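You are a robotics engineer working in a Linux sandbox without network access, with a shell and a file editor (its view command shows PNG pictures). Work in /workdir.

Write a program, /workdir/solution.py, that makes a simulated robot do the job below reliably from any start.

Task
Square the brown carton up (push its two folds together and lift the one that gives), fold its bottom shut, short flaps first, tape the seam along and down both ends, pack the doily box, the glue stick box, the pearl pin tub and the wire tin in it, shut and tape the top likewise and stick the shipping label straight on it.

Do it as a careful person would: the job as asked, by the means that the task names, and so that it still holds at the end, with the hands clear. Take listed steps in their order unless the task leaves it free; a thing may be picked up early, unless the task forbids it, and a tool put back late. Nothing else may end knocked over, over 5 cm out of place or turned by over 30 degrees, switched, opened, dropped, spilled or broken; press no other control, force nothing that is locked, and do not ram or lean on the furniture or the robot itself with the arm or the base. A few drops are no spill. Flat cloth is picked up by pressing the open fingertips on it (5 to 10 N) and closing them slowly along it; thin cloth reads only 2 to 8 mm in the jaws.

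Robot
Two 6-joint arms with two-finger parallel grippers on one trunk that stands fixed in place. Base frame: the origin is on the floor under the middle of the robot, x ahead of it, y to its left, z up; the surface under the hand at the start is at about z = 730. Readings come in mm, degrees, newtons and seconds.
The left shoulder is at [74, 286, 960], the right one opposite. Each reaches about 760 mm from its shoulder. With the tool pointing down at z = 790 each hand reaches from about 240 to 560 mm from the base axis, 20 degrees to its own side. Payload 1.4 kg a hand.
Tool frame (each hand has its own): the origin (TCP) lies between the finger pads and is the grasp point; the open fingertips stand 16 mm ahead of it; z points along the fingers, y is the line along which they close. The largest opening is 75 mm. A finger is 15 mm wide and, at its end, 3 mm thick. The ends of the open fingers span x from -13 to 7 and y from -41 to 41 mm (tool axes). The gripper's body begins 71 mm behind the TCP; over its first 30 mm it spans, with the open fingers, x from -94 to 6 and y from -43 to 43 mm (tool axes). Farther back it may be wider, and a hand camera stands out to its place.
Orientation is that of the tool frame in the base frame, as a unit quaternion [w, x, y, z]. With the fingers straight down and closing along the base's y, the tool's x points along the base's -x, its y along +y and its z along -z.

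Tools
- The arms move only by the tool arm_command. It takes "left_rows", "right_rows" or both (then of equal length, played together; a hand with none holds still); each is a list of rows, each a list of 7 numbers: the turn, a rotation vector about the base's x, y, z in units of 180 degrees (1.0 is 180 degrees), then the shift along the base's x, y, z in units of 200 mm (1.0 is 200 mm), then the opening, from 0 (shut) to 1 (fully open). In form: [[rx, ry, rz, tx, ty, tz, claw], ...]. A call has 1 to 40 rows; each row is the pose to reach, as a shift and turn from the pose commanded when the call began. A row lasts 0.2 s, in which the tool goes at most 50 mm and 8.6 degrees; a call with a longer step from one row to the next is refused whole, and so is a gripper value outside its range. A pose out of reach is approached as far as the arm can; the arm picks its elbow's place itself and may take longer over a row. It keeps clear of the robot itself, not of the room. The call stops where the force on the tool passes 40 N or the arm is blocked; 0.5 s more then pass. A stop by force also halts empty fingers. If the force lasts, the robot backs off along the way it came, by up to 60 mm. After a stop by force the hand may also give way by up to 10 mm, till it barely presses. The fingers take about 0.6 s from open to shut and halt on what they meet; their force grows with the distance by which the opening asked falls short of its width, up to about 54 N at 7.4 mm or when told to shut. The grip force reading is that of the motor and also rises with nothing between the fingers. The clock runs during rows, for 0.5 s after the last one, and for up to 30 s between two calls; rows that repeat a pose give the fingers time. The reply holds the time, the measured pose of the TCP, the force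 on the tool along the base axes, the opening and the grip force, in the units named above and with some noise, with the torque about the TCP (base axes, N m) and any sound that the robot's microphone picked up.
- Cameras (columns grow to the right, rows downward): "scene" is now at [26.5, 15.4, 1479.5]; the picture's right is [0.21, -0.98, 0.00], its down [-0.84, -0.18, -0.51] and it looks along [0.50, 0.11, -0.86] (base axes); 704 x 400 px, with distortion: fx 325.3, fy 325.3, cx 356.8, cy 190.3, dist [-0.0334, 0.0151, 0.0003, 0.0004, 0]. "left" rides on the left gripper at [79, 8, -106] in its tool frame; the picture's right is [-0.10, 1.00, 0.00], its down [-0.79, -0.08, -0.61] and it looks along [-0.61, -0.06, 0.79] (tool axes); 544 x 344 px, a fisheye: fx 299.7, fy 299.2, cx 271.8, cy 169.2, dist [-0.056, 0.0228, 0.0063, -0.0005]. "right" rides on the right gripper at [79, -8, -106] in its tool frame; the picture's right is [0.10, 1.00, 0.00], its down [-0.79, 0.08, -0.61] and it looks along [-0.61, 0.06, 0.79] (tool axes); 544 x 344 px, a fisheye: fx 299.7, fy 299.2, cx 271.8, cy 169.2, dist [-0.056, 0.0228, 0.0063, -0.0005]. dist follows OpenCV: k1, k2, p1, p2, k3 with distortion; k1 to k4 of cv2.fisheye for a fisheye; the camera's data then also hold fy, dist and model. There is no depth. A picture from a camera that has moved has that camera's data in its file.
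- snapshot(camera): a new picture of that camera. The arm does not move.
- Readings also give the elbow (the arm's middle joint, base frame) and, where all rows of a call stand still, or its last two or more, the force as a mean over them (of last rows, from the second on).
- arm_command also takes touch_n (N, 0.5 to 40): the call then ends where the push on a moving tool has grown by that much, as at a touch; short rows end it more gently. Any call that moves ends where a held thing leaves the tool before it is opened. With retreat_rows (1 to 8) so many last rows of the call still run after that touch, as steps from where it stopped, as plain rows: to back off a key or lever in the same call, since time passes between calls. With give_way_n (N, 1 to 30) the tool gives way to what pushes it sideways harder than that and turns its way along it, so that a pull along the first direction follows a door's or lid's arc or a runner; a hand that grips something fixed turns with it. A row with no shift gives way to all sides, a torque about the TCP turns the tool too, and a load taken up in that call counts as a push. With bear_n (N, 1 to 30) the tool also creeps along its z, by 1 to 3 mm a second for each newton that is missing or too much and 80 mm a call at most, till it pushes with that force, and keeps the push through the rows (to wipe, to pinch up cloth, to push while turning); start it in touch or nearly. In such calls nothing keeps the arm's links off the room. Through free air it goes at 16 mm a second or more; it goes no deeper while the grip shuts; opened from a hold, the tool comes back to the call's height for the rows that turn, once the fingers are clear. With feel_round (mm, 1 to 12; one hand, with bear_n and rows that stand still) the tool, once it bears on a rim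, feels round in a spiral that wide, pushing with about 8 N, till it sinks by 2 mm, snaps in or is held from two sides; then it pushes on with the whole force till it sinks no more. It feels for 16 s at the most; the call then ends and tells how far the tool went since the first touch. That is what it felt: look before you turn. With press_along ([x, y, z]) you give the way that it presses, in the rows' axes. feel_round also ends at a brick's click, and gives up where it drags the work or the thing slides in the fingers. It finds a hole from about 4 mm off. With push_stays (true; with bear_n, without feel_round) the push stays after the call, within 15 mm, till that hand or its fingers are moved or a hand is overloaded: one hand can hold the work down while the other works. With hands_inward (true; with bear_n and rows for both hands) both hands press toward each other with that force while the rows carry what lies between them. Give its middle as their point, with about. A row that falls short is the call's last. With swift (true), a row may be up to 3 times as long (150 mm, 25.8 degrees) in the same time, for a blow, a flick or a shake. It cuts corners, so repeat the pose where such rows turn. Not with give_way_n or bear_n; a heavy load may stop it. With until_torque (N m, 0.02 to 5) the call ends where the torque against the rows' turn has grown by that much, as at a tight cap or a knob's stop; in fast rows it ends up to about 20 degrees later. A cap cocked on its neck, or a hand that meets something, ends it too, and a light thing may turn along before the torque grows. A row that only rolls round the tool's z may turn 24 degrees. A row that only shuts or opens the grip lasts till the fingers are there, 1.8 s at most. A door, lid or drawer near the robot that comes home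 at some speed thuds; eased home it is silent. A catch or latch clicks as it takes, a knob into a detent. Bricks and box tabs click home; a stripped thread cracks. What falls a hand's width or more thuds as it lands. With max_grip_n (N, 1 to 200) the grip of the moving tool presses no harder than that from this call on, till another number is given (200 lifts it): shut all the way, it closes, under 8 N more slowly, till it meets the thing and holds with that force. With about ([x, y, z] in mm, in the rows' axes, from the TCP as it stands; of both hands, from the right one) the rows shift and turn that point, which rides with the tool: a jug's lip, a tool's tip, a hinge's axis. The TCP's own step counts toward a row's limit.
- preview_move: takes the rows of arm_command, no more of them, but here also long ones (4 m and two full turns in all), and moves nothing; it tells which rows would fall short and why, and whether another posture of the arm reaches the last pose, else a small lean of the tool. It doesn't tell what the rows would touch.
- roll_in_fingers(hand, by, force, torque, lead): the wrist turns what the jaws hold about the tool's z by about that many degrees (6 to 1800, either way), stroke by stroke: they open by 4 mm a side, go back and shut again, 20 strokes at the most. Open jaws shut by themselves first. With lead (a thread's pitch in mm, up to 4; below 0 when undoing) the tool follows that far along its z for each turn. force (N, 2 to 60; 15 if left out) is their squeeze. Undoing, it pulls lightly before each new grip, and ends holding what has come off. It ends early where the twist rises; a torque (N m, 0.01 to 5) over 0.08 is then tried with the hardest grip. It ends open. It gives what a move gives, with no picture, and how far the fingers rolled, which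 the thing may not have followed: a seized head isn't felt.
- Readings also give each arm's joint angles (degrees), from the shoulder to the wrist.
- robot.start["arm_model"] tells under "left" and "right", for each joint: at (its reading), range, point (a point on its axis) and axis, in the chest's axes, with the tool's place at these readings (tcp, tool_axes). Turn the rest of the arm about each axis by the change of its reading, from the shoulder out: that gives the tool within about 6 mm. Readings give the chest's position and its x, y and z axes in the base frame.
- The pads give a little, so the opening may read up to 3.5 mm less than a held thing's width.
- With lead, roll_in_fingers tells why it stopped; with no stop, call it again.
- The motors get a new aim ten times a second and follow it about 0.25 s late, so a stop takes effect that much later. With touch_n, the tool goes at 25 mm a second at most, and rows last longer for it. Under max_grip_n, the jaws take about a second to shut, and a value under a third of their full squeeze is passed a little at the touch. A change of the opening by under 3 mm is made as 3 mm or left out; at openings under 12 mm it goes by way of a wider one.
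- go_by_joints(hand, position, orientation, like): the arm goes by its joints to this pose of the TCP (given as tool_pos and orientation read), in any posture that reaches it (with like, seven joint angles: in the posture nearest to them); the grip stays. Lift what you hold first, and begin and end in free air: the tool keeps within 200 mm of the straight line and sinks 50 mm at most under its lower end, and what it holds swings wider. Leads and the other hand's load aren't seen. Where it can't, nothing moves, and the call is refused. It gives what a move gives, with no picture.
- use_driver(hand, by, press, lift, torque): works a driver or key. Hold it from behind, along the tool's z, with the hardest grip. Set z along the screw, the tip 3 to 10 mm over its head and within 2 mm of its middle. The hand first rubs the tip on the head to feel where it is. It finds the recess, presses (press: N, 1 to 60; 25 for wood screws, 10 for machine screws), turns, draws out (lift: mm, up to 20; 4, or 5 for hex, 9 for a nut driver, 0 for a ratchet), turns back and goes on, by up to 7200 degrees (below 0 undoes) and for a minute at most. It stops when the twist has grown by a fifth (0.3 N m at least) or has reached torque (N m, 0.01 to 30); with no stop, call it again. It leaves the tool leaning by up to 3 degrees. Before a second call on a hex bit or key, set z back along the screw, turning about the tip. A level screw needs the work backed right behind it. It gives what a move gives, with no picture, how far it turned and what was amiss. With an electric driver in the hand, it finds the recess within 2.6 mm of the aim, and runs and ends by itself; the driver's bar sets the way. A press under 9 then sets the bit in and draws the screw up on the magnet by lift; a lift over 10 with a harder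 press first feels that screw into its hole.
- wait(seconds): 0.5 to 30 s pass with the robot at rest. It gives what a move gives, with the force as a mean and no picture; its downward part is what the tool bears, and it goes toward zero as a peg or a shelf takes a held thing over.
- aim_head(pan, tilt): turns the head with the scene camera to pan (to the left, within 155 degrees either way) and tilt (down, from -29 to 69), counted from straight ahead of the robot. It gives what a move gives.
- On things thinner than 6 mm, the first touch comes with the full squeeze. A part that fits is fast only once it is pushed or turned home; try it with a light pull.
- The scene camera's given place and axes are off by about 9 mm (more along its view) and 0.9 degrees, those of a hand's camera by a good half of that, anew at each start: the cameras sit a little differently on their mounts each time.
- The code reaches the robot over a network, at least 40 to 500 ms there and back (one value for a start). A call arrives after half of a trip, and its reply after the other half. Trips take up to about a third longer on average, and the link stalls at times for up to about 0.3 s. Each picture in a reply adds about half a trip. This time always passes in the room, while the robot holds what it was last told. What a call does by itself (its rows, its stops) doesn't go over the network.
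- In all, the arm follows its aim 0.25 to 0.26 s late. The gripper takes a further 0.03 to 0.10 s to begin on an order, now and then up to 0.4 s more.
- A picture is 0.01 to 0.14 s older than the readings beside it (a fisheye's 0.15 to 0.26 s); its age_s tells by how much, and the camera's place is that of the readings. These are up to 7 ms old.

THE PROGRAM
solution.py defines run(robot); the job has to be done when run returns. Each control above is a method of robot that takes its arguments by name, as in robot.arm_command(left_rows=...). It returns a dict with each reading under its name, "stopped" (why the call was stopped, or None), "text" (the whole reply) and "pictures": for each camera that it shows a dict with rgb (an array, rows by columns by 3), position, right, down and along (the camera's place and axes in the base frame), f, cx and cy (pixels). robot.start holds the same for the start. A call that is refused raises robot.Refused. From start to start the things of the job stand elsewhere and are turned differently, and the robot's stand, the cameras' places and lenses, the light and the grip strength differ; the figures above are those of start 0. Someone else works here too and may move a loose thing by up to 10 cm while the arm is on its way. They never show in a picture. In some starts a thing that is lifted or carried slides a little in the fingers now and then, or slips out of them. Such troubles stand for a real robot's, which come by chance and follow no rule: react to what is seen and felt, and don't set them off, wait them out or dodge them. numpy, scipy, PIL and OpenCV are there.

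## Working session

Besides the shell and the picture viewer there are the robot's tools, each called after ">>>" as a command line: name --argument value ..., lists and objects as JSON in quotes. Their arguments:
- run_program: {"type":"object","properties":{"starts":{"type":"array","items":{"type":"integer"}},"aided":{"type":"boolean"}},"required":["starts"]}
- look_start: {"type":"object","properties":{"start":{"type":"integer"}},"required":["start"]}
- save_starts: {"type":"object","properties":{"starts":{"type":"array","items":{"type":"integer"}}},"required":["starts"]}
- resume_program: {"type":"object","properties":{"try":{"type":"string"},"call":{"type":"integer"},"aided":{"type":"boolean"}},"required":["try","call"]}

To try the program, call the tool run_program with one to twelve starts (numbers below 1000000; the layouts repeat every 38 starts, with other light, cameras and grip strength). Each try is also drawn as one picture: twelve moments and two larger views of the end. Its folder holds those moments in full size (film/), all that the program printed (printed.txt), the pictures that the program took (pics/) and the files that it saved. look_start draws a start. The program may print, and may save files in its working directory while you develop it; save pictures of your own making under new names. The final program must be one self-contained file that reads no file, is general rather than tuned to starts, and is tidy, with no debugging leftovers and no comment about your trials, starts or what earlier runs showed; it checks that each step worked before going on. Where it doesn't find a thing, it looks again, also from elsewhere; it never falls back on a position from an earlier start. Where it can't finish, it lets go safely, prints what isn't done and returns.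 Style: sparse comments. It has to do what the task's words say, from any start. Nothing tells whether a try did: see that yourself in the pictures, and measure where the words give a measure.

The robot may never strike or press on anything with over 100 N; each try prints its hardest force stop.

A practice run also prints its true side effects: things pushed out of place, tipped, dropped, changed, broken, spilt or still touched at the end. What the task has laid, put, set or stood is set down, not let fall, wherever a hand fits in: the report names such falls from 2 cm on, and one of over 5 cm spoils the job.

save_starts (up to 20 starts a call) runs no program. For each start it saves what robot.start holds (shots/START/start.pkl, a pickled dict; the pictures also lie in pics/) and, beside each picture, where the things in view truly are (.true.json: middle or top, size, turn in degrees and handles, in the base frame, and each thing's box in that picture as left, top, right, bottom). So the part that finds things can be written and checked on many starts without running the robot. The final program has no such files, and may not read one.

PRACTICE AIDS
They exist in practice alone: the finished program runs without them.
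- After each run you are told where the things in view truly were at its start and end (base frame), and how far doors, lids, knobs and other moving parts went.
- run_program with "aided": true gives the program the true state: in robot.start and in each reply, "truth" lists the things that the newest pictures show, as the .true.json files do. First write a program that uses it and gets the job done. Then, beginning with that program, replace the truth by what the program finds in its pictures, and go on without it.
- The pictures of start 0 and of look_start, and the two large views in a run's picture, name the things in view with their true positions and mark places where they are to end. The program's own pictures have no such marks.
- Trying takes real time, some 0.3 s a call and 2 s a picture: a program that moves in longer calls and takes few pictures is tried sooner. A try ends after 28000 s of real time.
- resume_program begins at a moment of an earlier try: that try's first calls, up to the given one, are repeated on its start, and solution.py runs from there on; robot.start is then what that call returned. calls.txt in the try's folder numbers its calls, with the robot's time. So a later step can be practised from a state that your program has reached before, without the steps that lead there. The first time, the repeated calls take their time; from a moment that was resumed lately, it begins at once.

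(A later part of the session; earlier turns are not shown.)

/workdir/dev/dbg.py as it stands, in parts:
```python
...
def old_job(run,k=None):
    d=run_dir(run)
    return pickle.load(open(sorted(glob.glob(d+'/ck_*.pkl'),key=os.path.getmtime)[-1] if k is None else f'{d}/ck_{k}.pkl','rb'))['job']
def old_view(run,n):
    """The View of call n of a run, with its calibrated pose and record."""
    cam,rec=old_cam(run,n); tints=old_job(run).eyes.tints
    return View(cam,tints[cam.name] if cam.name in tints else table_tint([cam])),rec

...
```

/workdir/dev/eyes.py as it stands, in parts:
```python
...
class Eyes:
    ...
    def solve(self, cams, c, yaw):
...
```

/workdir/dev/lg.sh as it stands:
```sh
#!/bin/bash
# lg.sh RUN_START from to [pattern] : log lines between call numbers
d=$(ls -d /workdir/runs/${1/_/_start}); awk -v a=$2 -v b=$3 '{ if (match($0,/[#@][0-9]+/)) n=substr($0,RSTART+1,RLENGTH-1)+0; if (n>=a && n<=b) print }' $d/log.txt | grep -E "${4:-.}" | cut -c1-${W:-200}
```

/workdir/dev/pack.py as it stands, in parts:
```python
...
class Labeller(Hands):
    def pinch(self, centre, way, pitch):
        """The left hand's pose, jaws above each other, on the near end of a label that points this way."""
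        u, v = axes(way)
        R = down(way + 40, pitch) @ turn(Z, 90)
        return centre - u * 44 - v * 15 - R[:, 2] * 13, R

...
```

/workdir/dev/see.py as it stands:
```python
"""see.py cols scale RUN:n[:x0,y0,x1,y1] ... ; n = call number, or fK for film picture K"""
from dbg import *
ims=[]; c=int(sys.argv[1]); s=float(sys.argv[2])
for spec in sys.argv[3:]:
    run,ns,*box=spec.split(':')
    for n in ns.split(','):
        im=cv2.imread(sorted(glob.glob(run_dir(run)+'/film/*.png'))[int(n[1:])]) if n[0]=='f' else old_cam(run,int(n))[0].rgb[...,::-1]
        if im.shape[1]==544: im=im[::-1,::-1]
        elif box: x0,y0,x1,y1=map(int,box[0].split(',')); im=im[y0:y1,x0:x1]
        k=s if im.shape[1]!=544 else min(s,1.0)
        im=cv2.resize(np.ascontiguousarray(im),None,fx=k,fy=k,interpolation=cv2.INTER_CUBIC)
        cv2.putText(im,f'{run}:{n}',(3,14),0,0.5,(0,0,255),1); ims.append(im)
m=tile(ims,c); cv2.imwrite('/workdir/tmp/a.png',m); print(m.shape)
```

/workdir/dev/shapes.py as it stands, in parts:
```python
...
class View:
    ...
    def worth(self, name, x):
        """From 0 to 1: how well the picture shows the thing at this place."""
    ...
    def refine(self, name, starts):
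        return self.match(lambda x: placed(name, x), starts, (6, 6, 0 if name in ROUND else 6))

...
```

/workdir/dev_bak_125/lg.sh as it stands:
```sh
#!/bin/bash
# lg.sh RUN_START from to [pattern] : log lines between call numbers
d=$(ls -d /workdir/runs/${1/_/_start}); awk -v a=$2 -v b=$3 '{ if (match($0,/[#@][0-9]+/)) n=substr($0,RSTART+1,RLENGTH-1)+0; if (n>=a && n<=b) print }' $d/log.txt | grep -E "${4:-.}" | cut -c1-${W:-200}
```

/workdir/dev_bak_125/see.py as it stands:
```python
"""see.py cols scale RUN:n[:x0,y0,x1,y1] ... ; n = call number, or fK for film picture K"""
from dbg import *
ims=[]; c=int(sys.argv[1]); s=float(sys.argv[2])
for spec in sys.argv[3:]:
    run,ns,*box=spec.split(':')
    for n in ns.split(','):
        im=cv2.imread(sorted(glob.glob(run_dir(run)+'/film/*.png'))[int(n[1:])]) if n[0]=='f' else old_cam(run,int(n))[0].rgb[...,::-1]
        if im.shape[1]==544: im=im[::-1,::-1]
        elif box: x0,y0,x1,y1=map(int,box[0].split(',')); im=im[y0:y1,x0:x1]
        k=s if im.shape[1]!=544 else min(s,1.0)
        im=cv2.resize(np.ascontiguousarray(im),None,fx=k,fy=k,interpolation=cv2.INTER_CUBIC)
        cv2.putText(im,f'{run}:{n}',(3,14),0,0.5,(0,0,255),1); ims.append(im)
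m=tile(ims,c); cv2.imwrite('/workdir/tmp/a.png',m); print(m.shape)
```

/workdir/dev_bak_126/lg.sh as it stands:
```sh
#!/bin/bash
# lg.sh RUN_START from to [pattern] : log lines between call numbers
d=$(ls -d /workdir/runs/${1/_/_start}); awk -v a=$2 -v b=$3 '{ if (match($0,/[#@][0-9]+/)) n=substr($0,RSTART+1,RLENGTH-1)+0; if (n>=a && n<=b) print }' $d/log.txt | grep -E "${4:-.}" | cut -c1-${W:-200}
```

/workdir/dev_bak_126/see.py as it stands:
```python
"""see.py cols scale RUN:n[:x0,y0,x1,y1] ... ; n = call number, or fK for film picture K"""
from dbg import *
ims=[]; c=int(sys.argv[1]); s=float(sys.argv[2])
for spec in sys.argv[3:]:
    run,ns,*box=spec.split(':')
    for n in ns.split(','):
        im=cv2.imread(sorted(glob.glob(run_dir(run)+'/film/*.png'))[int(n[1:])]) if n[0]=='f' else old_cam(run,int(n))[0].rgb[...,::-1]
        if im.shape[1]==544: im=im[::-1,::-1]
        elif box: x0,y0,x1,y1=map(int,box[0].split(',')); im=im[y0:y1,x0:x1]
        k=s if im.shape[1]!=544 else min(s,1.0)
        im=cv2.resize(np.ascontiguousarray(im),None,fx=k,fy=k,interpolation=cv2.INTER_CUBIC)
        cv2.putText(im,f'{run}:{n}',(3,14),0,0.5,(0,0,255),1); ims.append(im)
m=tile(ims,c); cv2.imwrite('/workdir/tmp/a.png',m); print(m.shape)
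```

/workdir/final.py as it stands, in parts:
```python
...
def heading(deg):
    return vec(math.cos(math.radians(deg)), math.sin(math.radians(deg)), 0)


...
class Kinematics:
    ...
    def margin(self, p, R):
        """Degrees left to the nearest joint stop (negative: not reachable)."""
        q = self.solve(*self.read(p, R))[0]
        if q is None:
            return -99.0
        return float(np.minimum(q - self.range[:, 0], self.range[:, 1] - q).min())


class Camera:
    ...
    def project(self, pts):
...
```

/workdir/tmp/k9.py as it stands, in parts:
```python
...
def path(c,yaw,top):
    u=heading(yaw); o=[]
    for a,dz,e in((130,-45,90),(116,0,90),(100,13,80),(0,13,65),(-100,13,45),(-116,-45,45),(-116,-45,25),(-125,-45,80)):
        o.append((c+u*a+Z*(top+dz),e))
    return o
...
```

```bash
cd /workdir/dev; W=200 ./lg.sh 133_4035 517 522; grep -h "^== 8" ../runs/133_start*/log.txt | cut -c1-20,95-200; cat > /tmp/t5.py <<'E'
import sys; sys.path.insert(0,'/workdir/dev')
from dbg import *
job=old_job('133_4035',13); rig=job.rig; kin=rig.kin['left']; print(kin.error, job.eyes.places[LABEL])
c,yaw=job.eyes.places[LABEL]
for pitch in range(64,40,-3):
    p,R=job.pinch(c+Z*75,yaw+90,pitch); ahead=heading(yaw+130)
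    print(pitch,p,[round(kin.margin(q,R)) for q in (p,p-ahead*25+Z*5,p-ahead*50+Z*20,p-ahead*70+Z*90)], kin.solve(p,R)[0], kin.solve(p-ahead*50+Z*20,R)[0])
print(kin.range)
E
python3 /tmp/t5.py
```

```text
@517 taped [1.0, 1.0, 1.0] 0.3s
== 13 sticking the label on call 517 t909 | c[482, -4, 777] y-47 t90 bbf=90 btf=90 fbf=90 ftf=90 lbf=90 ltf=90 lw=87 rbf=90 rtf=90 | doily -29,-13,23 y2 t0 | glue -19,46,18 y2 t0 | pearl -10,-11,56 y8
@519 carton [435.6 -55.6] -45.8 skew 91.7 [90. 90. 90. 90.] agree 0.69 err [ 3.7 -0.3] 1.2 -1.0 | c[482, -4, 777] y-47 t90 bbf=90 btf=90 fbf=90 ftf=90 lbf=90 ltf=90 lw=87 rbf=90 rtf=90 0.1s
  ~ label 0.0 0.0025392428439519853
@520 carton [435.1 -55.7] -45.8 skew 92.8 [90.  90.  87.8 90. ] agree 0.69 err [ 3.2 -0.3] 1.2 0.0 | c[482, -4, 777] y-47 t90 bbf=90 btf=90 fbf=90 ftf=90 lbf=90 ltf=90 lw=87 rbf=90 rtf=90 0.1s
@521 locate shipping label worth 0.89 [ 330.2 -630.4   13.6] err [-165.8 -895.4] -81.4 0.2s
  ? #522 take_label:215<label:267 margin -99 gap -99 plate 120
!! #521 Upset out of reach take_label:215<label:267
  #522 withdraw:26<attempt:18 {'seconds': 1.5} L [ 279.1  409.9 1003.4] F[-0.3 -0.6 -0.7] o75.2 R [ 267.  -449.4 1003.4] F[ 0.7 -0.6 -0.9] o74.8   
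== 8 packing the doi rbf=90 | glue -21,44,18 y1 t0
== 8 packing the doi rbf=90 | glue -23,38,18 y1 t0
== 8 packing the doi rbf=90 | glue -18,41,18 y2 t0
== 8 packing the doi rbf=90 | glue -20,40,18 y1 t0
== 8 packing the doi rbf=90 | glue -1,43,18 y0 t0
== 8 packing the doi rbf=90 | glue -20,45,18 y0 t0
== 8 packing the doi rbf=90 | glue -16,1,18 y0 t0
== 8 packing the doi rbf=90 | glue -23,40,18 y4 t0
[-0.5  0.1  0.1 -0.2 -1.2 -0.5  2.6  0.7  1.2 -0.2 -0.5  0.1] (array([ 327.6, -631.4,  730. ]), 6.3125)
64 [ 355.8 -681.5  810.7] [-99, -99, -99, -99] None None
61 [ 355.6 -681.3  811.3] [-99, -99, -99, -99] None None
58 [ 355.3 -681.1  811.9] [-99, -99, -99, -99] None None
55 [ 355.1 -680.8  812.5] [-99, -99, -99, -99] None None
52 [ 354.8 -680.5  813. ] [-99, -99, -99, -99] None None
49 [ 354.5 -680.2  813.5] [-99, -99, -99, -99] None None
46 [ 354.1 -679.9  814. ] [-99, -99, -99, -99] None None
43 [ 353.8 -679.6  814.5] [-99, -99, -99, -99] None None
[[-148.   173. ]
 [ -88.   118. ]
 [  20.8  175. ]
 [ -88.    88. ]
 [   2.   178. ]
 [-118.   118. ]]
```

```bash
cd /workdir/dev; grep "locate shipping" ../runs/133_start4035/log.txt | cut -c1-120; python3 see.py 1 2 133_4035:521; python3 - <<'E'
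from dbg import *
job=old_job('133_4035',13); v=old_view('133_4035',521)
print(v.cam.project(vec(330,-630,805)), v.cam.project(vec(496,265,805)))
e=job.eyes
print(GRID[e.extent][:,1].min(), GRID[e.extent][:,1].max())
x=v.refine(LABEL,[vec(496,265,-85)]); print(x, v.worth(LABEL,x))
E
```

```text
@66 locate shipping label worth 0.89 [ 327.6 -631.4    6.3] err [-168.4 -896.4] -88.7 0.3s
@521 locate shipping label worth 0.89 [ 330.2 -630.4   13.6] err [-165.8 -895.4] -81.4 0.2s
@528 locate shipping label worth 0.90 [ 330.2 -630.4   13.8] err [-165.8 -895.4] -81.2 0.2s
@535 locate shipping label worth 0.90 [ 330.2 -630.4   13.6] err [-165.8 -895.4] -81.4 0.2s
@542 locate shipping label worth 0.90 [ 330.4 -630.4   14. ] err [-165.6 -895.4] -81.0 0.2s
@549 locate shipping label worth 0.90 [ 330.2 -630.4   13.6] err [-165.8 -895.4] -81.4 0.2s
@556 locate shipping label worth 0.90 [ 330.4 -630.4   13.8] err [-165.6 -895.4] -81.2 0.2s
@563 locate shipping label worth 0.90 [ 330.4 -630.4   13.8] err [-165.6 -895.4] -81.2 0.2s
(800, 1408, 3)Traceback (most recent call last):
  File "<stdin>", line 3, in <module>
AttributeError: 'tuple' object has no attribute 'cam'
```

View /workdir/tmp/a.png

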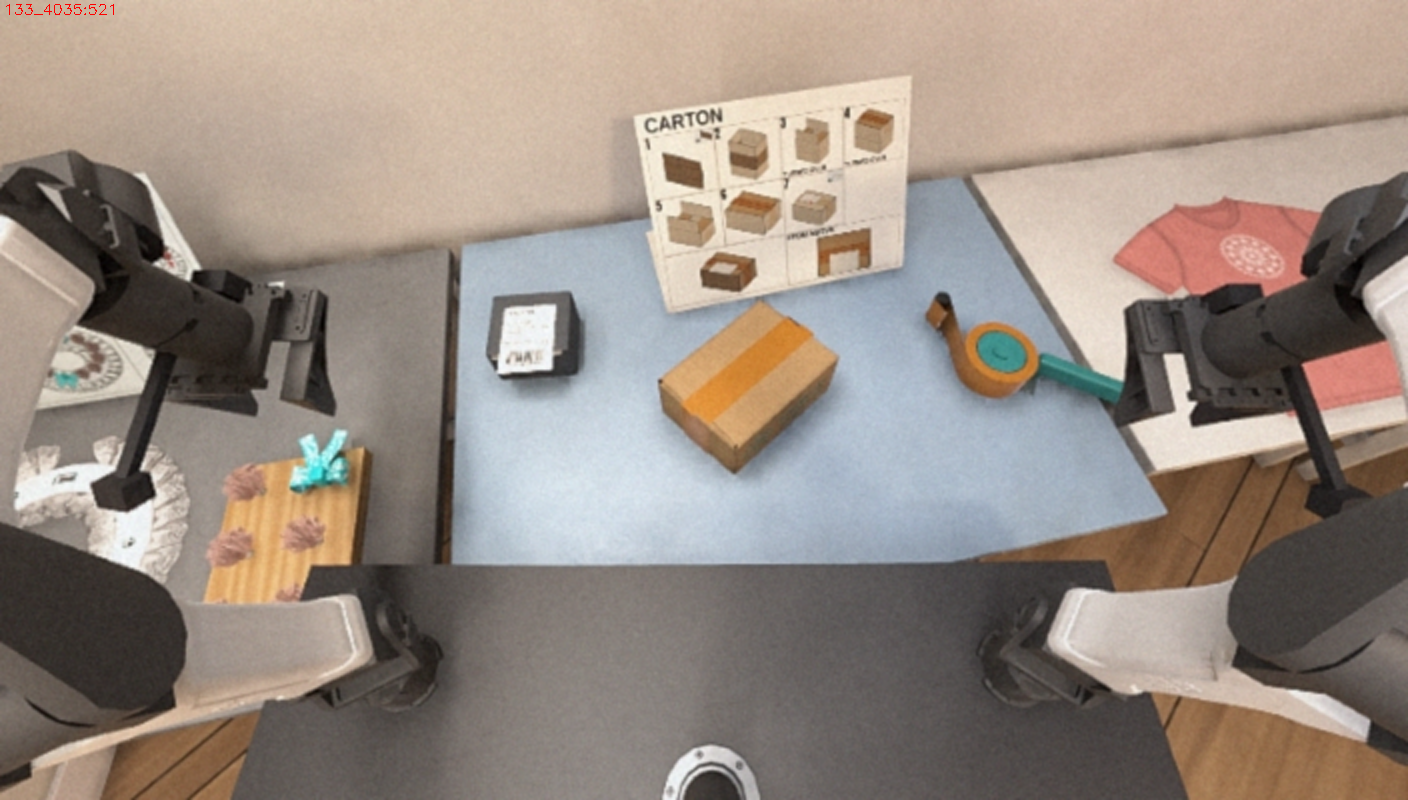

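```bash
cd /workdir/dev; wc -l *.py; cat shapes.py eyes.py
```

```text
   477 core.py
    11 crops.py
   274 dbg.py
   209 eyes.py
    12 glare.py
    16 hm.py
   355 job.py
    30 lights.py
   299 main.py
     9 mask.py
    23 montage.py
    24 overlay.py
   263 pack.py
    81 room.py
    13 see.py
   224 shapes.py
     2 sub.py
    15 t_kin.py
     6 t_views.py
   219 tape.py
    31 truecam.py
   138 vision.py
    18 walls.py
  2749 total
from vision import *
from scipy.ndimage import binary_fill_holes, map_coordinates

CELL = 4.0
PALE = 0.3  # paper and walls are less brown than this
GRID = np.stack(np.meshgrid(np.arange(60, 960, CELL), np.arange(-720, 640, CELL), [TABLE], indexing='ij'), -1)[:, :, 0]


def block(x, y, length, width, low, high):
    edge = np.linspace(-0.5, 0.5, 5)
    ring = [(a, b) for a in edge for b in edge if max(abs(a), abs(b)) == 0.5]
    return np.array([(x + a * length, y + b * width, z) for a, b in ring for z in (low, high)])


def drum(x, y, radius, low, high):
    return np.array([vec(x, y, z) + heading(a) * radius for a in range(0, 360, 15) for z in (low, high)])


# The convex coloured parts of each thing, in its own frame.
PARTS = {DOILIES: [('pink', block(0, 0, 105, 54, 0, 32))], GLUE: [('purple', block(0, 0, 108, 40, 0, 22))],
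         TUB: [('teal', drum(0, 0, 26, 27, 35))], TIN: [('yellow', drum(0, 0, 25.5, 0, 26))],
         GUN: [('teal', drum(36.5, 10, 36.5, 55, 55)), ('teal', block(-90, -17, 127, 20, 11, 47))],
         UPTURNED_GUN: [('teal', np.minimum(drum(36.5, -10, 34, 54, 54), (99, -20, 99))), ('teal', block(-95, 17, 117, 19, 8, 42))],
         LABEL: [('white', block(0, 0, 76, 114, 75, 75))] * 2 + [('black', block(0, 26, 110, 108, 75, 75))],
         FLAT: [('card', block(70, 0, 347, 232, 0, 7))]}


def placed(name, x):
    T, at = turn(Z, x[2]).T, vec(x[0], x[1], TABLE)
    return [(colour, at + pts @ T) for colour, pts in PARTS[name]]


def climb(score, x, steps, finest):
    x, scale = np.array(x, float), 1.0
    best = score(x)
    while scale > finest:
        moved = False
        for step in np.diag(steps)[np.flatnonzero(steps)] * scale:
            for sign in (1, -1):
                while (value := score(x + sign * step)) > best + 1e-3:
                    x, best, moved = x + sign * step, value, True
        scale /= 1 if moved else 2
    return x


def table_tint(cams):
    """The colour of the bare table in one camera's pictures."""
    tints = []
    for cam in cams:
        px = np.stack(np.meshgrid(*(np.arange(0, n, 3) for n in cam.rgb.shape[1::-1])), -1)
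        tint = chroma(cv2.blur(cam.rgb, (3, 3)))[::3, ::3]
        good = (cam.rays(px)[..., 2] < -0.2) & (np.abs(cam.on_plane(px, TABLE)[..., :2] - (450, -50)) < (220, 400)).all(2)
        tints.append(tint[good & (cam.rgb[::3, ::3].mean(2) > 85) & (np.abs(tint).max(2) < 0.3)])
    tint = np.vstack(tints)
    warmth = tint[:, 0] - tint[:, 1]
    return np.median(tint[warmth < np.percentile(warmth, 10) + 0.08], 0)


def bluish(warmth, plain):
    """The plain pixels that are as cool as the table; the light's colour may drift across the picture."""
    terms = np.stack([np.ones(warmth.shape), *np.meshgrid(*(np.linspace(-1, 1, n) for n in warmth.shape[::-1]))], -1)
    mask = plain & (warmth < 0.12)
    for _ in range(4):
        some = mask[::4, ::4]
        known = terms[::4, ::4][some]
        drift = np.linalg.solve(known.T @ known + 5 * np.eye(3), known.T @ warmth[::4, ::4][some])
        mask = plain & (warmth < np.clip(terms @ drift + 0.075, 0.12, 0.26))
    return mask


def cells(points):
    """The map's row and column of each point."""
    index = np.rint((points[..., :2] - GRID[0, 0, :2]) / CELL).astype(int)
    return tuple(np.moveaxis(np.clip(index, 0, np.array(GRID.shape[:2]) - 1), -1, 0))


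def room_in(mask):
    """For each cell of a map, how far it lies inside the mask."""
    return cv2.distanceTransform(np.pad(mask, 1).astype(np.uint8), cv2.DIST_L2, 5)[1:-1, 1:-1] * CELL


class View:
    """The colours in a picture, counted from the table's, for laying outlines over them."""

    def __init__(self, cam, reference, backdrop=False):
        self.cam, self.backdrop = cam, backdrop
        self.tint = (chroma(cam.rgb) - reference).astype(np.float32)
        self.light = cam.rgb.mean(2, dtype=np.float32)
        soft = cv2.blur(self.tint, (3, 3))
        warmth, plain = soft[..., 0] - soft[..., 1], (np.linalg.norm(soft, axis=2) < 0.2) & (self.light > 70)
        cool = plain & (warmth < 0.12)
        self.level = float(np.median(self.light[cool])) if cool.sum() > 500 else 180.0
        self.table = (cool & (self.light > self.level / 2) | bluish(warmth, plain & (self.light > 0.72 * self.level))) & (self.light < 249)
        self.dark = (self.light < self.level * 0.55) & (np.linalg.norm(soft, axis=2) < 0.36)
        self.shares, self.sums = {}, {}
        cam.warmth = (self.tint[..., 0] - self.tint[..., 1]) / 0.78

    def share(self, colour):
        """How much of each pixel has this colour; print on it counts with it."""
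        if colour not in self.shares:
            if colour in ('white', 'black'):
                share = np.clip((self.light / self.level - 0.6) / 0.5, 0, 1) * (np.linalg.norm(self.tint, axis=2) < 0.4)
                share = 1 - share if colour == 'black' else share * ~self.table
            else:
                value, floor = self.measure(colour)
                pale = PALE if colour == 'card' else 0.0
                peak, low = (f(cv2.blur(value, (2, 2)), np.ones((5, 5))) for f in (cv2.dilate, cv2.erode))
                low = np.minimum(low, pale)
                share = np.clip((value - low) / (np.maximum(peak, floor) - low) * 1.5 - 0.25, 0, 1) * (peak > pale * 1.2)
            if colour != 'black':
                solid = (share > 0.5).astype(np.uint8)
                solid = solid if colour == 'white' else cv2.morphologyEx(solid, cv2.MORPH_CLOSE, np.ones((3, 3)))
                solid = solid if colour == 'white' else binary_fill_holes(solid).astype(np.uint8)
                share = np.maximum(share, cv2.erode(solid, np.ones((3, 3))))
            self.shares[colour] = share.astype(np.float32)
        return self.shares[colour]

    def measure(self, colour):
        """A value that is high on this colour, and the least that a clear patch of it has."""
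        red, blue = self.tint[..., 0], self.tint[..., 1]
        lit = np.clip(self.light / 25 - 1, 0, 1)
        if colour == 'teal':
            glossy = np.minimum(-red - blue, 0.3) * (red < -0.03) * (self.light > 0.6 * self.level)
            return np.maximum(-red * lit, glossy), 0.3
        if colour == 'paper':
            return np.clip(0.62 - red + blue, 0, 0.3) * ~self.dark * (self.light > 0.8 * self.level), 0.3
        magenta = np.maximum(0.8 * red + 0.6 * blue, 0) * lit
        warm = np.maximum(0.5 * red - 0.87 * blue, 0) * lit
        weight = (magenta if colour in ('pink', 'purple') else warm) ** 4
        core = cv2.blur(self.tint * weight[..., None], (5, 5)) / (cv2.blur(weight, (5, 5)) + 1e-9)[..., None]
        if colour in ('pink', 'purple'):
            hue = np.degrees(np.arctan2(core[..., 1] + 0.1, core[..., 0] - 0.08))
            low, high = (-8, 33) if colour == 'pink' else (33, 80)
            return magenta * (low < hue) * (hue < high) * ~(self.dark & (colour == 'pink')), 0.2
        hue, strength = np.degrees(np.arctan2(core[..., 1], core[..., 0])), np.linalg.norm(core, axis=2)
        yellow = (-95 < hue) & (hue < -68) & (strength > 0.5)
        if colour == 'yellow':
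            return warm * yellow, 0.6
        brown = warm * (-85 < hue) * (hue < -38) * ~yellow * ~self.dark
        return (np.maximum(brown - 0.55, 0), 0.22) if colour == 'tape' else (np.minimum(brown, 0.5), 0.46)

    def inside(self, colour, pts):
        """Within the outline of a convex body: pixels of that colour, pixels that are surely not, and all."""
        if colour not in self.sums:
            share = self.share(colour)
            bare = cv2.dilate(self.table.astype(np.uint8), np.ones((5, 5))) > 0
            against = (1 - share) * np.where(bare | (colour in ('white', 'black')), 1, np.where(self.dark, 0.05, 0.3))
            telling = np.logical_not(self.backdrop) if colour == 'card' else 1
            self.sums[colour] = [np.cumsum(np.pad(a * telling, 1), 1) for a in (share, against)]
        hull = cv2.convexHull(self.cam.project(pts).astype(np.float32))[:, 0].astype(float)
        hull = np.vstack([hull, hull[:1]])
        along = np.r_[0, np.cumsum(np.linalg.norm(np.diff(hull, axis=0), axis=1))]
        at = np.union1d(along, np.linspace(0, along[-1], int(min(along[-1] / 1.5, 600)) + 2))
        x, y = (np.interp(at, along, hull[:, k]) for k in (0, 1))
        dy, x, y = np.diff(y), (x[1:] + x[:-1]) / 2, (y[1:] + y[:-1]) / 2
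        return vec(*(map_coordinates(a, [y + 1, x + 0.5], order=1, mode='nearest') @ dy for a in self.sums[colour]), x @ dy)

    def cover(self, parts):
        return sum(self.inside(colour, pts) for colour, pts in parts)

    def match(self, model, starts, steps, cost=lambda x: 0.0):
        """The x that puts the parts model(x) best on their colours."""
        def score(x):
            right, wrong, _ = self.cover(model(x))
            return right - wrong - cost(x)

        rough = [climb(score, x, steps, 0.4) for x in sorted(starts, key=score)[-6:]]
        return climb(score, max(rough, key=score), np.array(steps) / 4, 0.1)

    def blobs(self, colour, height, least=25):
        """The patches of a colour: their place at this height and their pixel count."""
        count, _, stats, middles = cv2.connectedComponentsWithStats((self.share(colour) > 0.5).astype(np.uint8))
        return [(self.cam.on_plane(middles[k], TABLE + height), stats[k, 4]) for k in range(1, count)
                if stats[k, 4] >= least and self.cam.rays(middles[k])[2] < -0.1]

    def plan(self, picture, height=0.0):
        """The picture as a map of the plane at this height."""
        px = self.cam.project(GRID + Z * height).astype(np.float32)
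        ahead = (GRID + Z * height - self.cam.p) @ self.cam.R[:, 2] > 30
        return cv2.remap(picture.astype(np.float32), px[..., 0], px[..., 1], cv2.INTER_LINEAR) * ahead

    def label_starts(self, allowed):
        """Where a white patch of the label's size has black on three sides."""
        white = self.plan(self.share('white'), 75)
        near = GRID[:45, :45] - GRID[22, 22] + Z * TABLE
        best = []
        for yaw in range(-180, 0, 10):
            feeder, label = (gaps(near, part[None]) for part in prisms(LABEL, 0 * Z, yaw))
            paper, rim = label < -2, (label > 4) & (feeder < -4)
            fit = cv2.filter2D(white, -1, paper / paper.sum() - rim / rim.sum()) * allowed(GRID)
            best.append((fit.max(), *GRID.reshape(-1, 3)[fit.argmax(), :2], yaw))
        return [max(best)[1:]]

    def worth(self, name, x):
        """From 0 to 1: how well the picture shows the thing at this place."""
        parts = placed(name, x)
        right, wrong, area = self.cover(parts[:1] if name == LABEL else parts)
        if name == LABEL:
            black, _, top = self.inside(*parts[2])
            return right / area * min(1, black / top / 0.36)
        return (right + (area - right - wrong) / 4) / area

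    def refine(self, name, starts):
        return self.match(lambda x: placed(name, x), starts, (6, 6, 0 if name in ROUND else 6))

    def locate(self, name, allowed):
        """The likeliest place (x, y, yaw) of a thing on the table, after its worth."""
        if name == LABEL:
            x = self.refine(name, self.label_starts(allowed))
            return self.worth(name, x), x
        colour, pts = PARTS[name][0]
        middle = pts.mean(0)
        turns = (0,) if name in ROUND else range(0, 360, 8) if name in (GUN, UPTURNED_GUN) else range(-160, 0, 45)
        found = [(0.0, np.zeros(3))]
        for at, count in self.blobs(colour, middle[2]):
            starts = [vec(*(at - turn(Z, yaw) @ middle)[:2], yaw) for yaw in turns]
            if allowed(at) and 0.25 < count / self.inside(*placed(name, starts[0])[0])[2] < 1.9:
                x = self.refine(name, starts)
                explained = min(1, self.inside(*placed(name, x)[0])[0] / count * 1.15)
                found.append((self.worth(name, x) * explained ** 2, x))
        worth, x = max(found, key=lambda f: f[0])
        if name == FLAT and wrap(x[2]) > 0:
            x = x + vec(*(heading(x[2]) * WIDTH)[:2], 180)
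        return worth, vec(*x[:2], wrap(x[2]))
from shapes import *

AHEAD = (0, 60)
HIDDEN = 190  # up to this x the robot's own plate hides the table from the head
ARM_SPREAD = vec(1.2, 0.6, 1, 3, 2, 2, 9, 9, 4, 0.5, 0.5, 1)
LENS_SPREAD = {'scene': vec(9, 9, 12, 0.9, 0.9, 0.9), 'left': vec(5, 5, 6, 0.5, 0.5, 0.5), 'right': vec(5, 5, 6, 0.5, 0.5, 0.5)}
POSTURES = {
    'left': ((350, 140, 890, 20, -25, -40), (260, -90, 870, 10, 10, -45), (250, -90, 950, -5, 5, -20),
             (300, 90, 850, -60, 30, 0), (370, -120, 850, -80, 50, -10), (380, 140, 870, -80, 25, -15),
             (410, 30, 870, -85, -20, 40), (380, 20, 860, -65, 55, 30)),
    'right': ((360, -110, 850, 35, 55, 25), (330, -210, 880, 30, 10, 25), (260, 150, 920, -45, 35, 45),
              (280, 20, 920, -20, -15, 40), (250, -30, 970, -40, -15, 5), (285, -230, 940, -45, 15, 45),
              (400, -50, 860, -30, 50, 0), (330, -240, 940, 40, 0, -45))}
LEAST_WORTH = {GUN: 0.5, UPTURNED_GUN: 0.38, DOILIES: 0.42, GLUE: 0.42, TUB: 0.52, TIN: 0.55}
OPEN, SPRUNG, SHUT = (0, 0, 0, 0), (90, 90, 50, 50), (90, 90, 90, 90)


def place(x):
    return vec(x[0], x[1], TABLE), float(x[2])


def apart(a, b, period=360):
    """Between two places: the distance and the turn."""
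    return vec(np.linalg.norm((a[0] - b[0])[:2]), abs(wrap(a[1] - b[1], period)))


class Eyes:
    def __init__(self, rig):
        self.rig = rig
        self.head = None
        self.tints = {}
        self.places, self.lies, self.doubted = {}, {}, {}
        self.bare = self.extent = np.ones(GRID.shape[:2], bool)
        self.backdrop = False  # where the head's usual picture is brown without the carton

    def view(self, name):
        cam = self.rig.snap(name)
        if name not in self.tints:
            self.tints[name] = table_tint([cam])
        return View(cam, self.tints[name], self.backdrop if name == 'scene' and self.head == AHEAD else False)

    def look(self, way=AHEAD):
        if way != self.head:
            self.head = way
            self.rig.state = self.rig.robot.aim_head(pan=float(way[0]), tilt=float(way[1]))
        return self.view('scene')

    def on_table(self, points):
        beyond = cv2.distanceTransform((~self.extent).astype(np.uint8), cv2.DIST_L2, 5) * CELL
        near = beyond[cells(np.maximum(points, (HIDDEN, -999, 0)))] < 25
        return near & (np.abs(points[..., :2] - (520, -40)) < (430, 680)).all(-1)

    def blocks(self, *but):
        return np.vstack([prisms(self.lies.get(name, name), *at) for name, at in self.places.items() if name not in but])

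    def map_table(self, view):
        """Finds where the table is bare and how far it extends."""
        bare = (view.plan(view.table) > 0.5) & (GRID[..., 0] > HIDDEN)
        bare = cv2.morphologyEx(bare.astype(np.uint8), cv2.MORPH_OPEN, np.ones((3, 3)))
        _, patch = cv2.connectedComponents(bare)
        middle = np.bincount(patch[(np.abs(GRID[..., :2] - (450, -50)) < (170, 350)).all(2) & (bare > 0)])
        self.bare = np.isin(patch, np.flatnonzero(middle > 150))
        hull = cv2.convexHull(cv2.findNonZero(self.bare.astype(np.uint8)))
        self.extent = cv2.fillConvexPoly(np.zeros_like(bare), hull, 1) > 0
        glare = self.extent & (view.plan(view.light >= 245) > 0.5)
        self.bare = cv2.morphologyEx((self.bare | glare).astype(np.uint8), cv2.MORPH_CLOSE, np.ones((3, 3))) > 0

    def find_poster(self, view):
        """The largest pale patch on the table; its long near edge is the poster's foot."""
        brown = cv2.dilate((view.share('card') > 0.3).astype(np.uint8), np.ones((3, 3)))
        own = cv2.convexHull(view.cam.project(footprint(prisms(FLAT, *self.places[FLAT]) + (0, 0, 0, 50, 50, 0, 0))).astype(np.int32))
        self.backdrop = cv2.fillConvexPoly(brown, own, 0) > 0
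        pale = view.plan((view.light > 0.8 * view.level) & ~view.table & (np.linalg.norm(view.tint, axis=2) < 0.36)) > 0.5
        pale = cv2.morphologyEx((pale & (room_in(self.extent) > 8)).astype(np.uint8), cv2.MORPH_OPEN, np.ones((3, 3)))
        count, patch, stats, _ = cv2.connectedComponentsWithStats(pale)
        if count > 1 and stats[1:, 4].max() * CELL ** 2 > 15000:
            pts = GRID[patch == 1 + stats[1:, 4].argmax()]
            depth = {yaw: pts @ heading(yaw) - np.percentile(pts @ heading(yaw), 1) for yaw in range(-55, 56)}
            yaw = max(depth, key=lambda yaw: np.sum(np.abs(depth[yaw]) < 8))
            u, v = axes(yaw)
            foot = pts[np.abs(depth[yaw] - 6) < 10]
            self.places[POSTER] = u * (foot @ u).min() + v * ((foot @ v).min() + (foot @ v).max()) / 2 + Z * TABLE, yaw

    def note(self, view, name):
        """Looks for a thing in a picture and keeps its place and the way it lies."""
        def allowed(points):  # the gun's hub looks like the tub's lid
            on_gun = name == TUB and GUN in self.places and gaps(points, prisms(self.lies[GUN], *self.places[GUN])) < -10
            return self.on_table(points) & np.logical_not(on_gun)

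        best = 0.0
        for lie in (name, *FALLEN.get(name, ())):
            worth, x = view.locate(lie, allowed)
            if best < 0.25 and worth - LEAST_WORTH.get(lie, 0.62) > best:
                best, self.places[name], self.lies[name] = worth - LEAST_WORTH.get(lie, 0.62), place(x), lie
        return best > 0

    def survey(self, names):
        view = self.look()
        self.map_table(view)
        for name in names:
            if name == POSTER:
                self.find_poster(view)
            elif not self.note(view, name):
                self.find(name)

    def find(self, name):
        """With the head first, then with the hands' cameras from above."""
        for way in (AHEAD, (30, 55), (-30, 55)):
            if self.note(self.look(way), name):
                return self.places[name]
        for h, side in (('left', 1), ('right', -1))[::1 if name in (DOILIES, GLUE, LABEL) else -1]:
            for x, y, yaw, pitch in ((230, 330, 0, -12), (330, 230, 90, 0), (260, 60, -10, -8), (400, 200, 0, 0)):
                self.rig.follow({h: [(*self.rig.eased(h, vec(x, y * side, 985), down(yaw * side, pitch), 4), 75)]}, step=45)
                if found := self.note(self.view(h), name):
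                    break
            self.rig.home(h)
            if found:
                return self.places[name]
        raise Stuck(f"the {name} can't be found")

    def confirm(self, h, name, trust=0.6):
        """Checks with a hand's camera that a thing is still at its place, and corrects that a little."""
        view = self.view(h)
        c, yaw = self.places[name]
        x = view.refine(self.lies[name], [vec(*c[:2], yaw)])
        right, wrong, area = view.cover(placed(self.lies[name], x)[:2 if name == LABEL else None])
        shift, turned = apart(place(x), (c, yaw))
        if right < 0.12 * area or wrong > (0.3 if self.lies[name] == name else 0.6) * right or shift > 16 or turned > 10:
            before, self.doubted[name] = self.doubted.get(name), (c, yaw)
            if before and max(apart(before, (c, yaw), 180)) < 6:  # the head has since seen it there again
                return c, yaw
            raise Upset(f'the {name} has moved')
        self.places[name] = place(vec(*c[:2], yaw) * (1 - trust) + x * trust)
        return self.places[name]

    def calibrate(self):
        """Pictures of the flat carton from many postures tell where the hands and cameras truly are."""
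        rig = self.rig
        c, yaw = self.find(FLAT)
        cams = [self.look(way).cam for way in ((-25, 55), (20, 66), AHEAD)]
        shift = np.clip(c + 70 * heading(yaw) - (380, -80, TABLE), (-5, -70, 0), (50, 60, 0))
        for h in HANDS:
            own = []
            for posture in POSTURES[h]:
                with suppress(Short):
                    rig.move(h, *rig.eased(h, posture[:3] + shift, down(*posture[3:]), 4), 75, step=45, spin=8)
                own.append(rig.snap(h))
            rig.home(h)
            self.tints[h] = table_tint(own)
            cams += [View(cam, self.tints[h]).cam for cam in own]
        if max(apart(self.find(FLAT), (c, yaw))) > 4:
            raise Upset('the carton has moved')
        self.solve(cams, c, yaw)

    def solve(self, cams, c, yaw):
        rig = self.rig
        names = ('scene', *HANDS)
        spread = np.concatenate([vec(30, 30, 10), *(LENS_SPREAD[n] for n in names), ARM_SPREAD, ARM_SPREAD])

        def split(x):
            return dict(zip(names, x[3:21].reshape(3, 6))), dict(zip(HANDS, x[21:].reshape(2, 12)))

        def model(x):
            lens, arm = split(x)
            return (lying(c + vec(*x[:2], 0), yaw + x[2], 2.1),
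                    [rig.viewpoint(cam, lens[cam.name], arm.get(cam.name)) for cam in cams])

        x, share = fit(cams, model, np.zeros(45), lambda x: x / spread, (80, 55, 35, 20, 12, 6, 3, 3))
        if share < 0.25:
            raise Upset("the pictures of the carton don't agree")
        rig.lens_error, arm = split(x)
        for h in HANDS:
            rig.kin[h].error = arm[h]
            rig.aim[h] = rig.kin[h].true(*rig.order[h])
        return x, share

    def carton(self, shape, guesses, loose=(), view=None):
        """Fits shape(c, yaw, skew, further values) to the head's picture.

        guesses: (c, yaw, skew) to begin from; loose: the further values as they are expected.
        Returns c, yaw, skew, these values and how well the outline agrees (0 to 1).
        """
        view = view or self.look()

        def model(x):
            return [('card', corners(shape(*place(x), x[3], *([x[4:]] if len(loose) else []))))]

        def cost(x):
            return np.sum((x[4:] - loose) ** 2) / 60 + 50 * max(0, 2 - x[3])

        starts = [vec(*c[:2], yaw, skew, *loose) for c, yaw, skew in guesses]
        x = view.match(model, starts, (8, 8, 5, 6) + (0,) * len(loose), cost)
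        if len(loose):
            x = view.match(model, [x], (2, 2, 1, 2) + (8,) * len(loose), cost)
        pts = model(x)[0][1]
        right, wrong, area = view.inside('card', pts)
        middle = pts.mean(0)
        spill = view.inside('card', middle + (pts - middle) * 1.15)[0] - right
        there = right > 0.25 * area and self.on_table(middle)
        return *place(x), x[3], x[4:], 1 - (wrong + spill) / (0.2 * area) if there else 0.0

    def expect(self, shape, c, yaw, skew, slack=12):
        """Checks, with the hands already near, that the carton is still at its place."""
        view = self.look()
        x = view.match(lambda x: [('card', corners(shape(*place(x), skew)))], [vec(*c[:2], yaw)], (6, 6, 3),
                       lambda x: 2 * np.hypot(*(x[:2] - c[:2])) + 2 * abs(x[2] - yaw))
        if (apart(place(x), (c, yaw)) > vec(slack, slack / 1.5)).any():
            raise Upset('the carton has moved')
        return x
```

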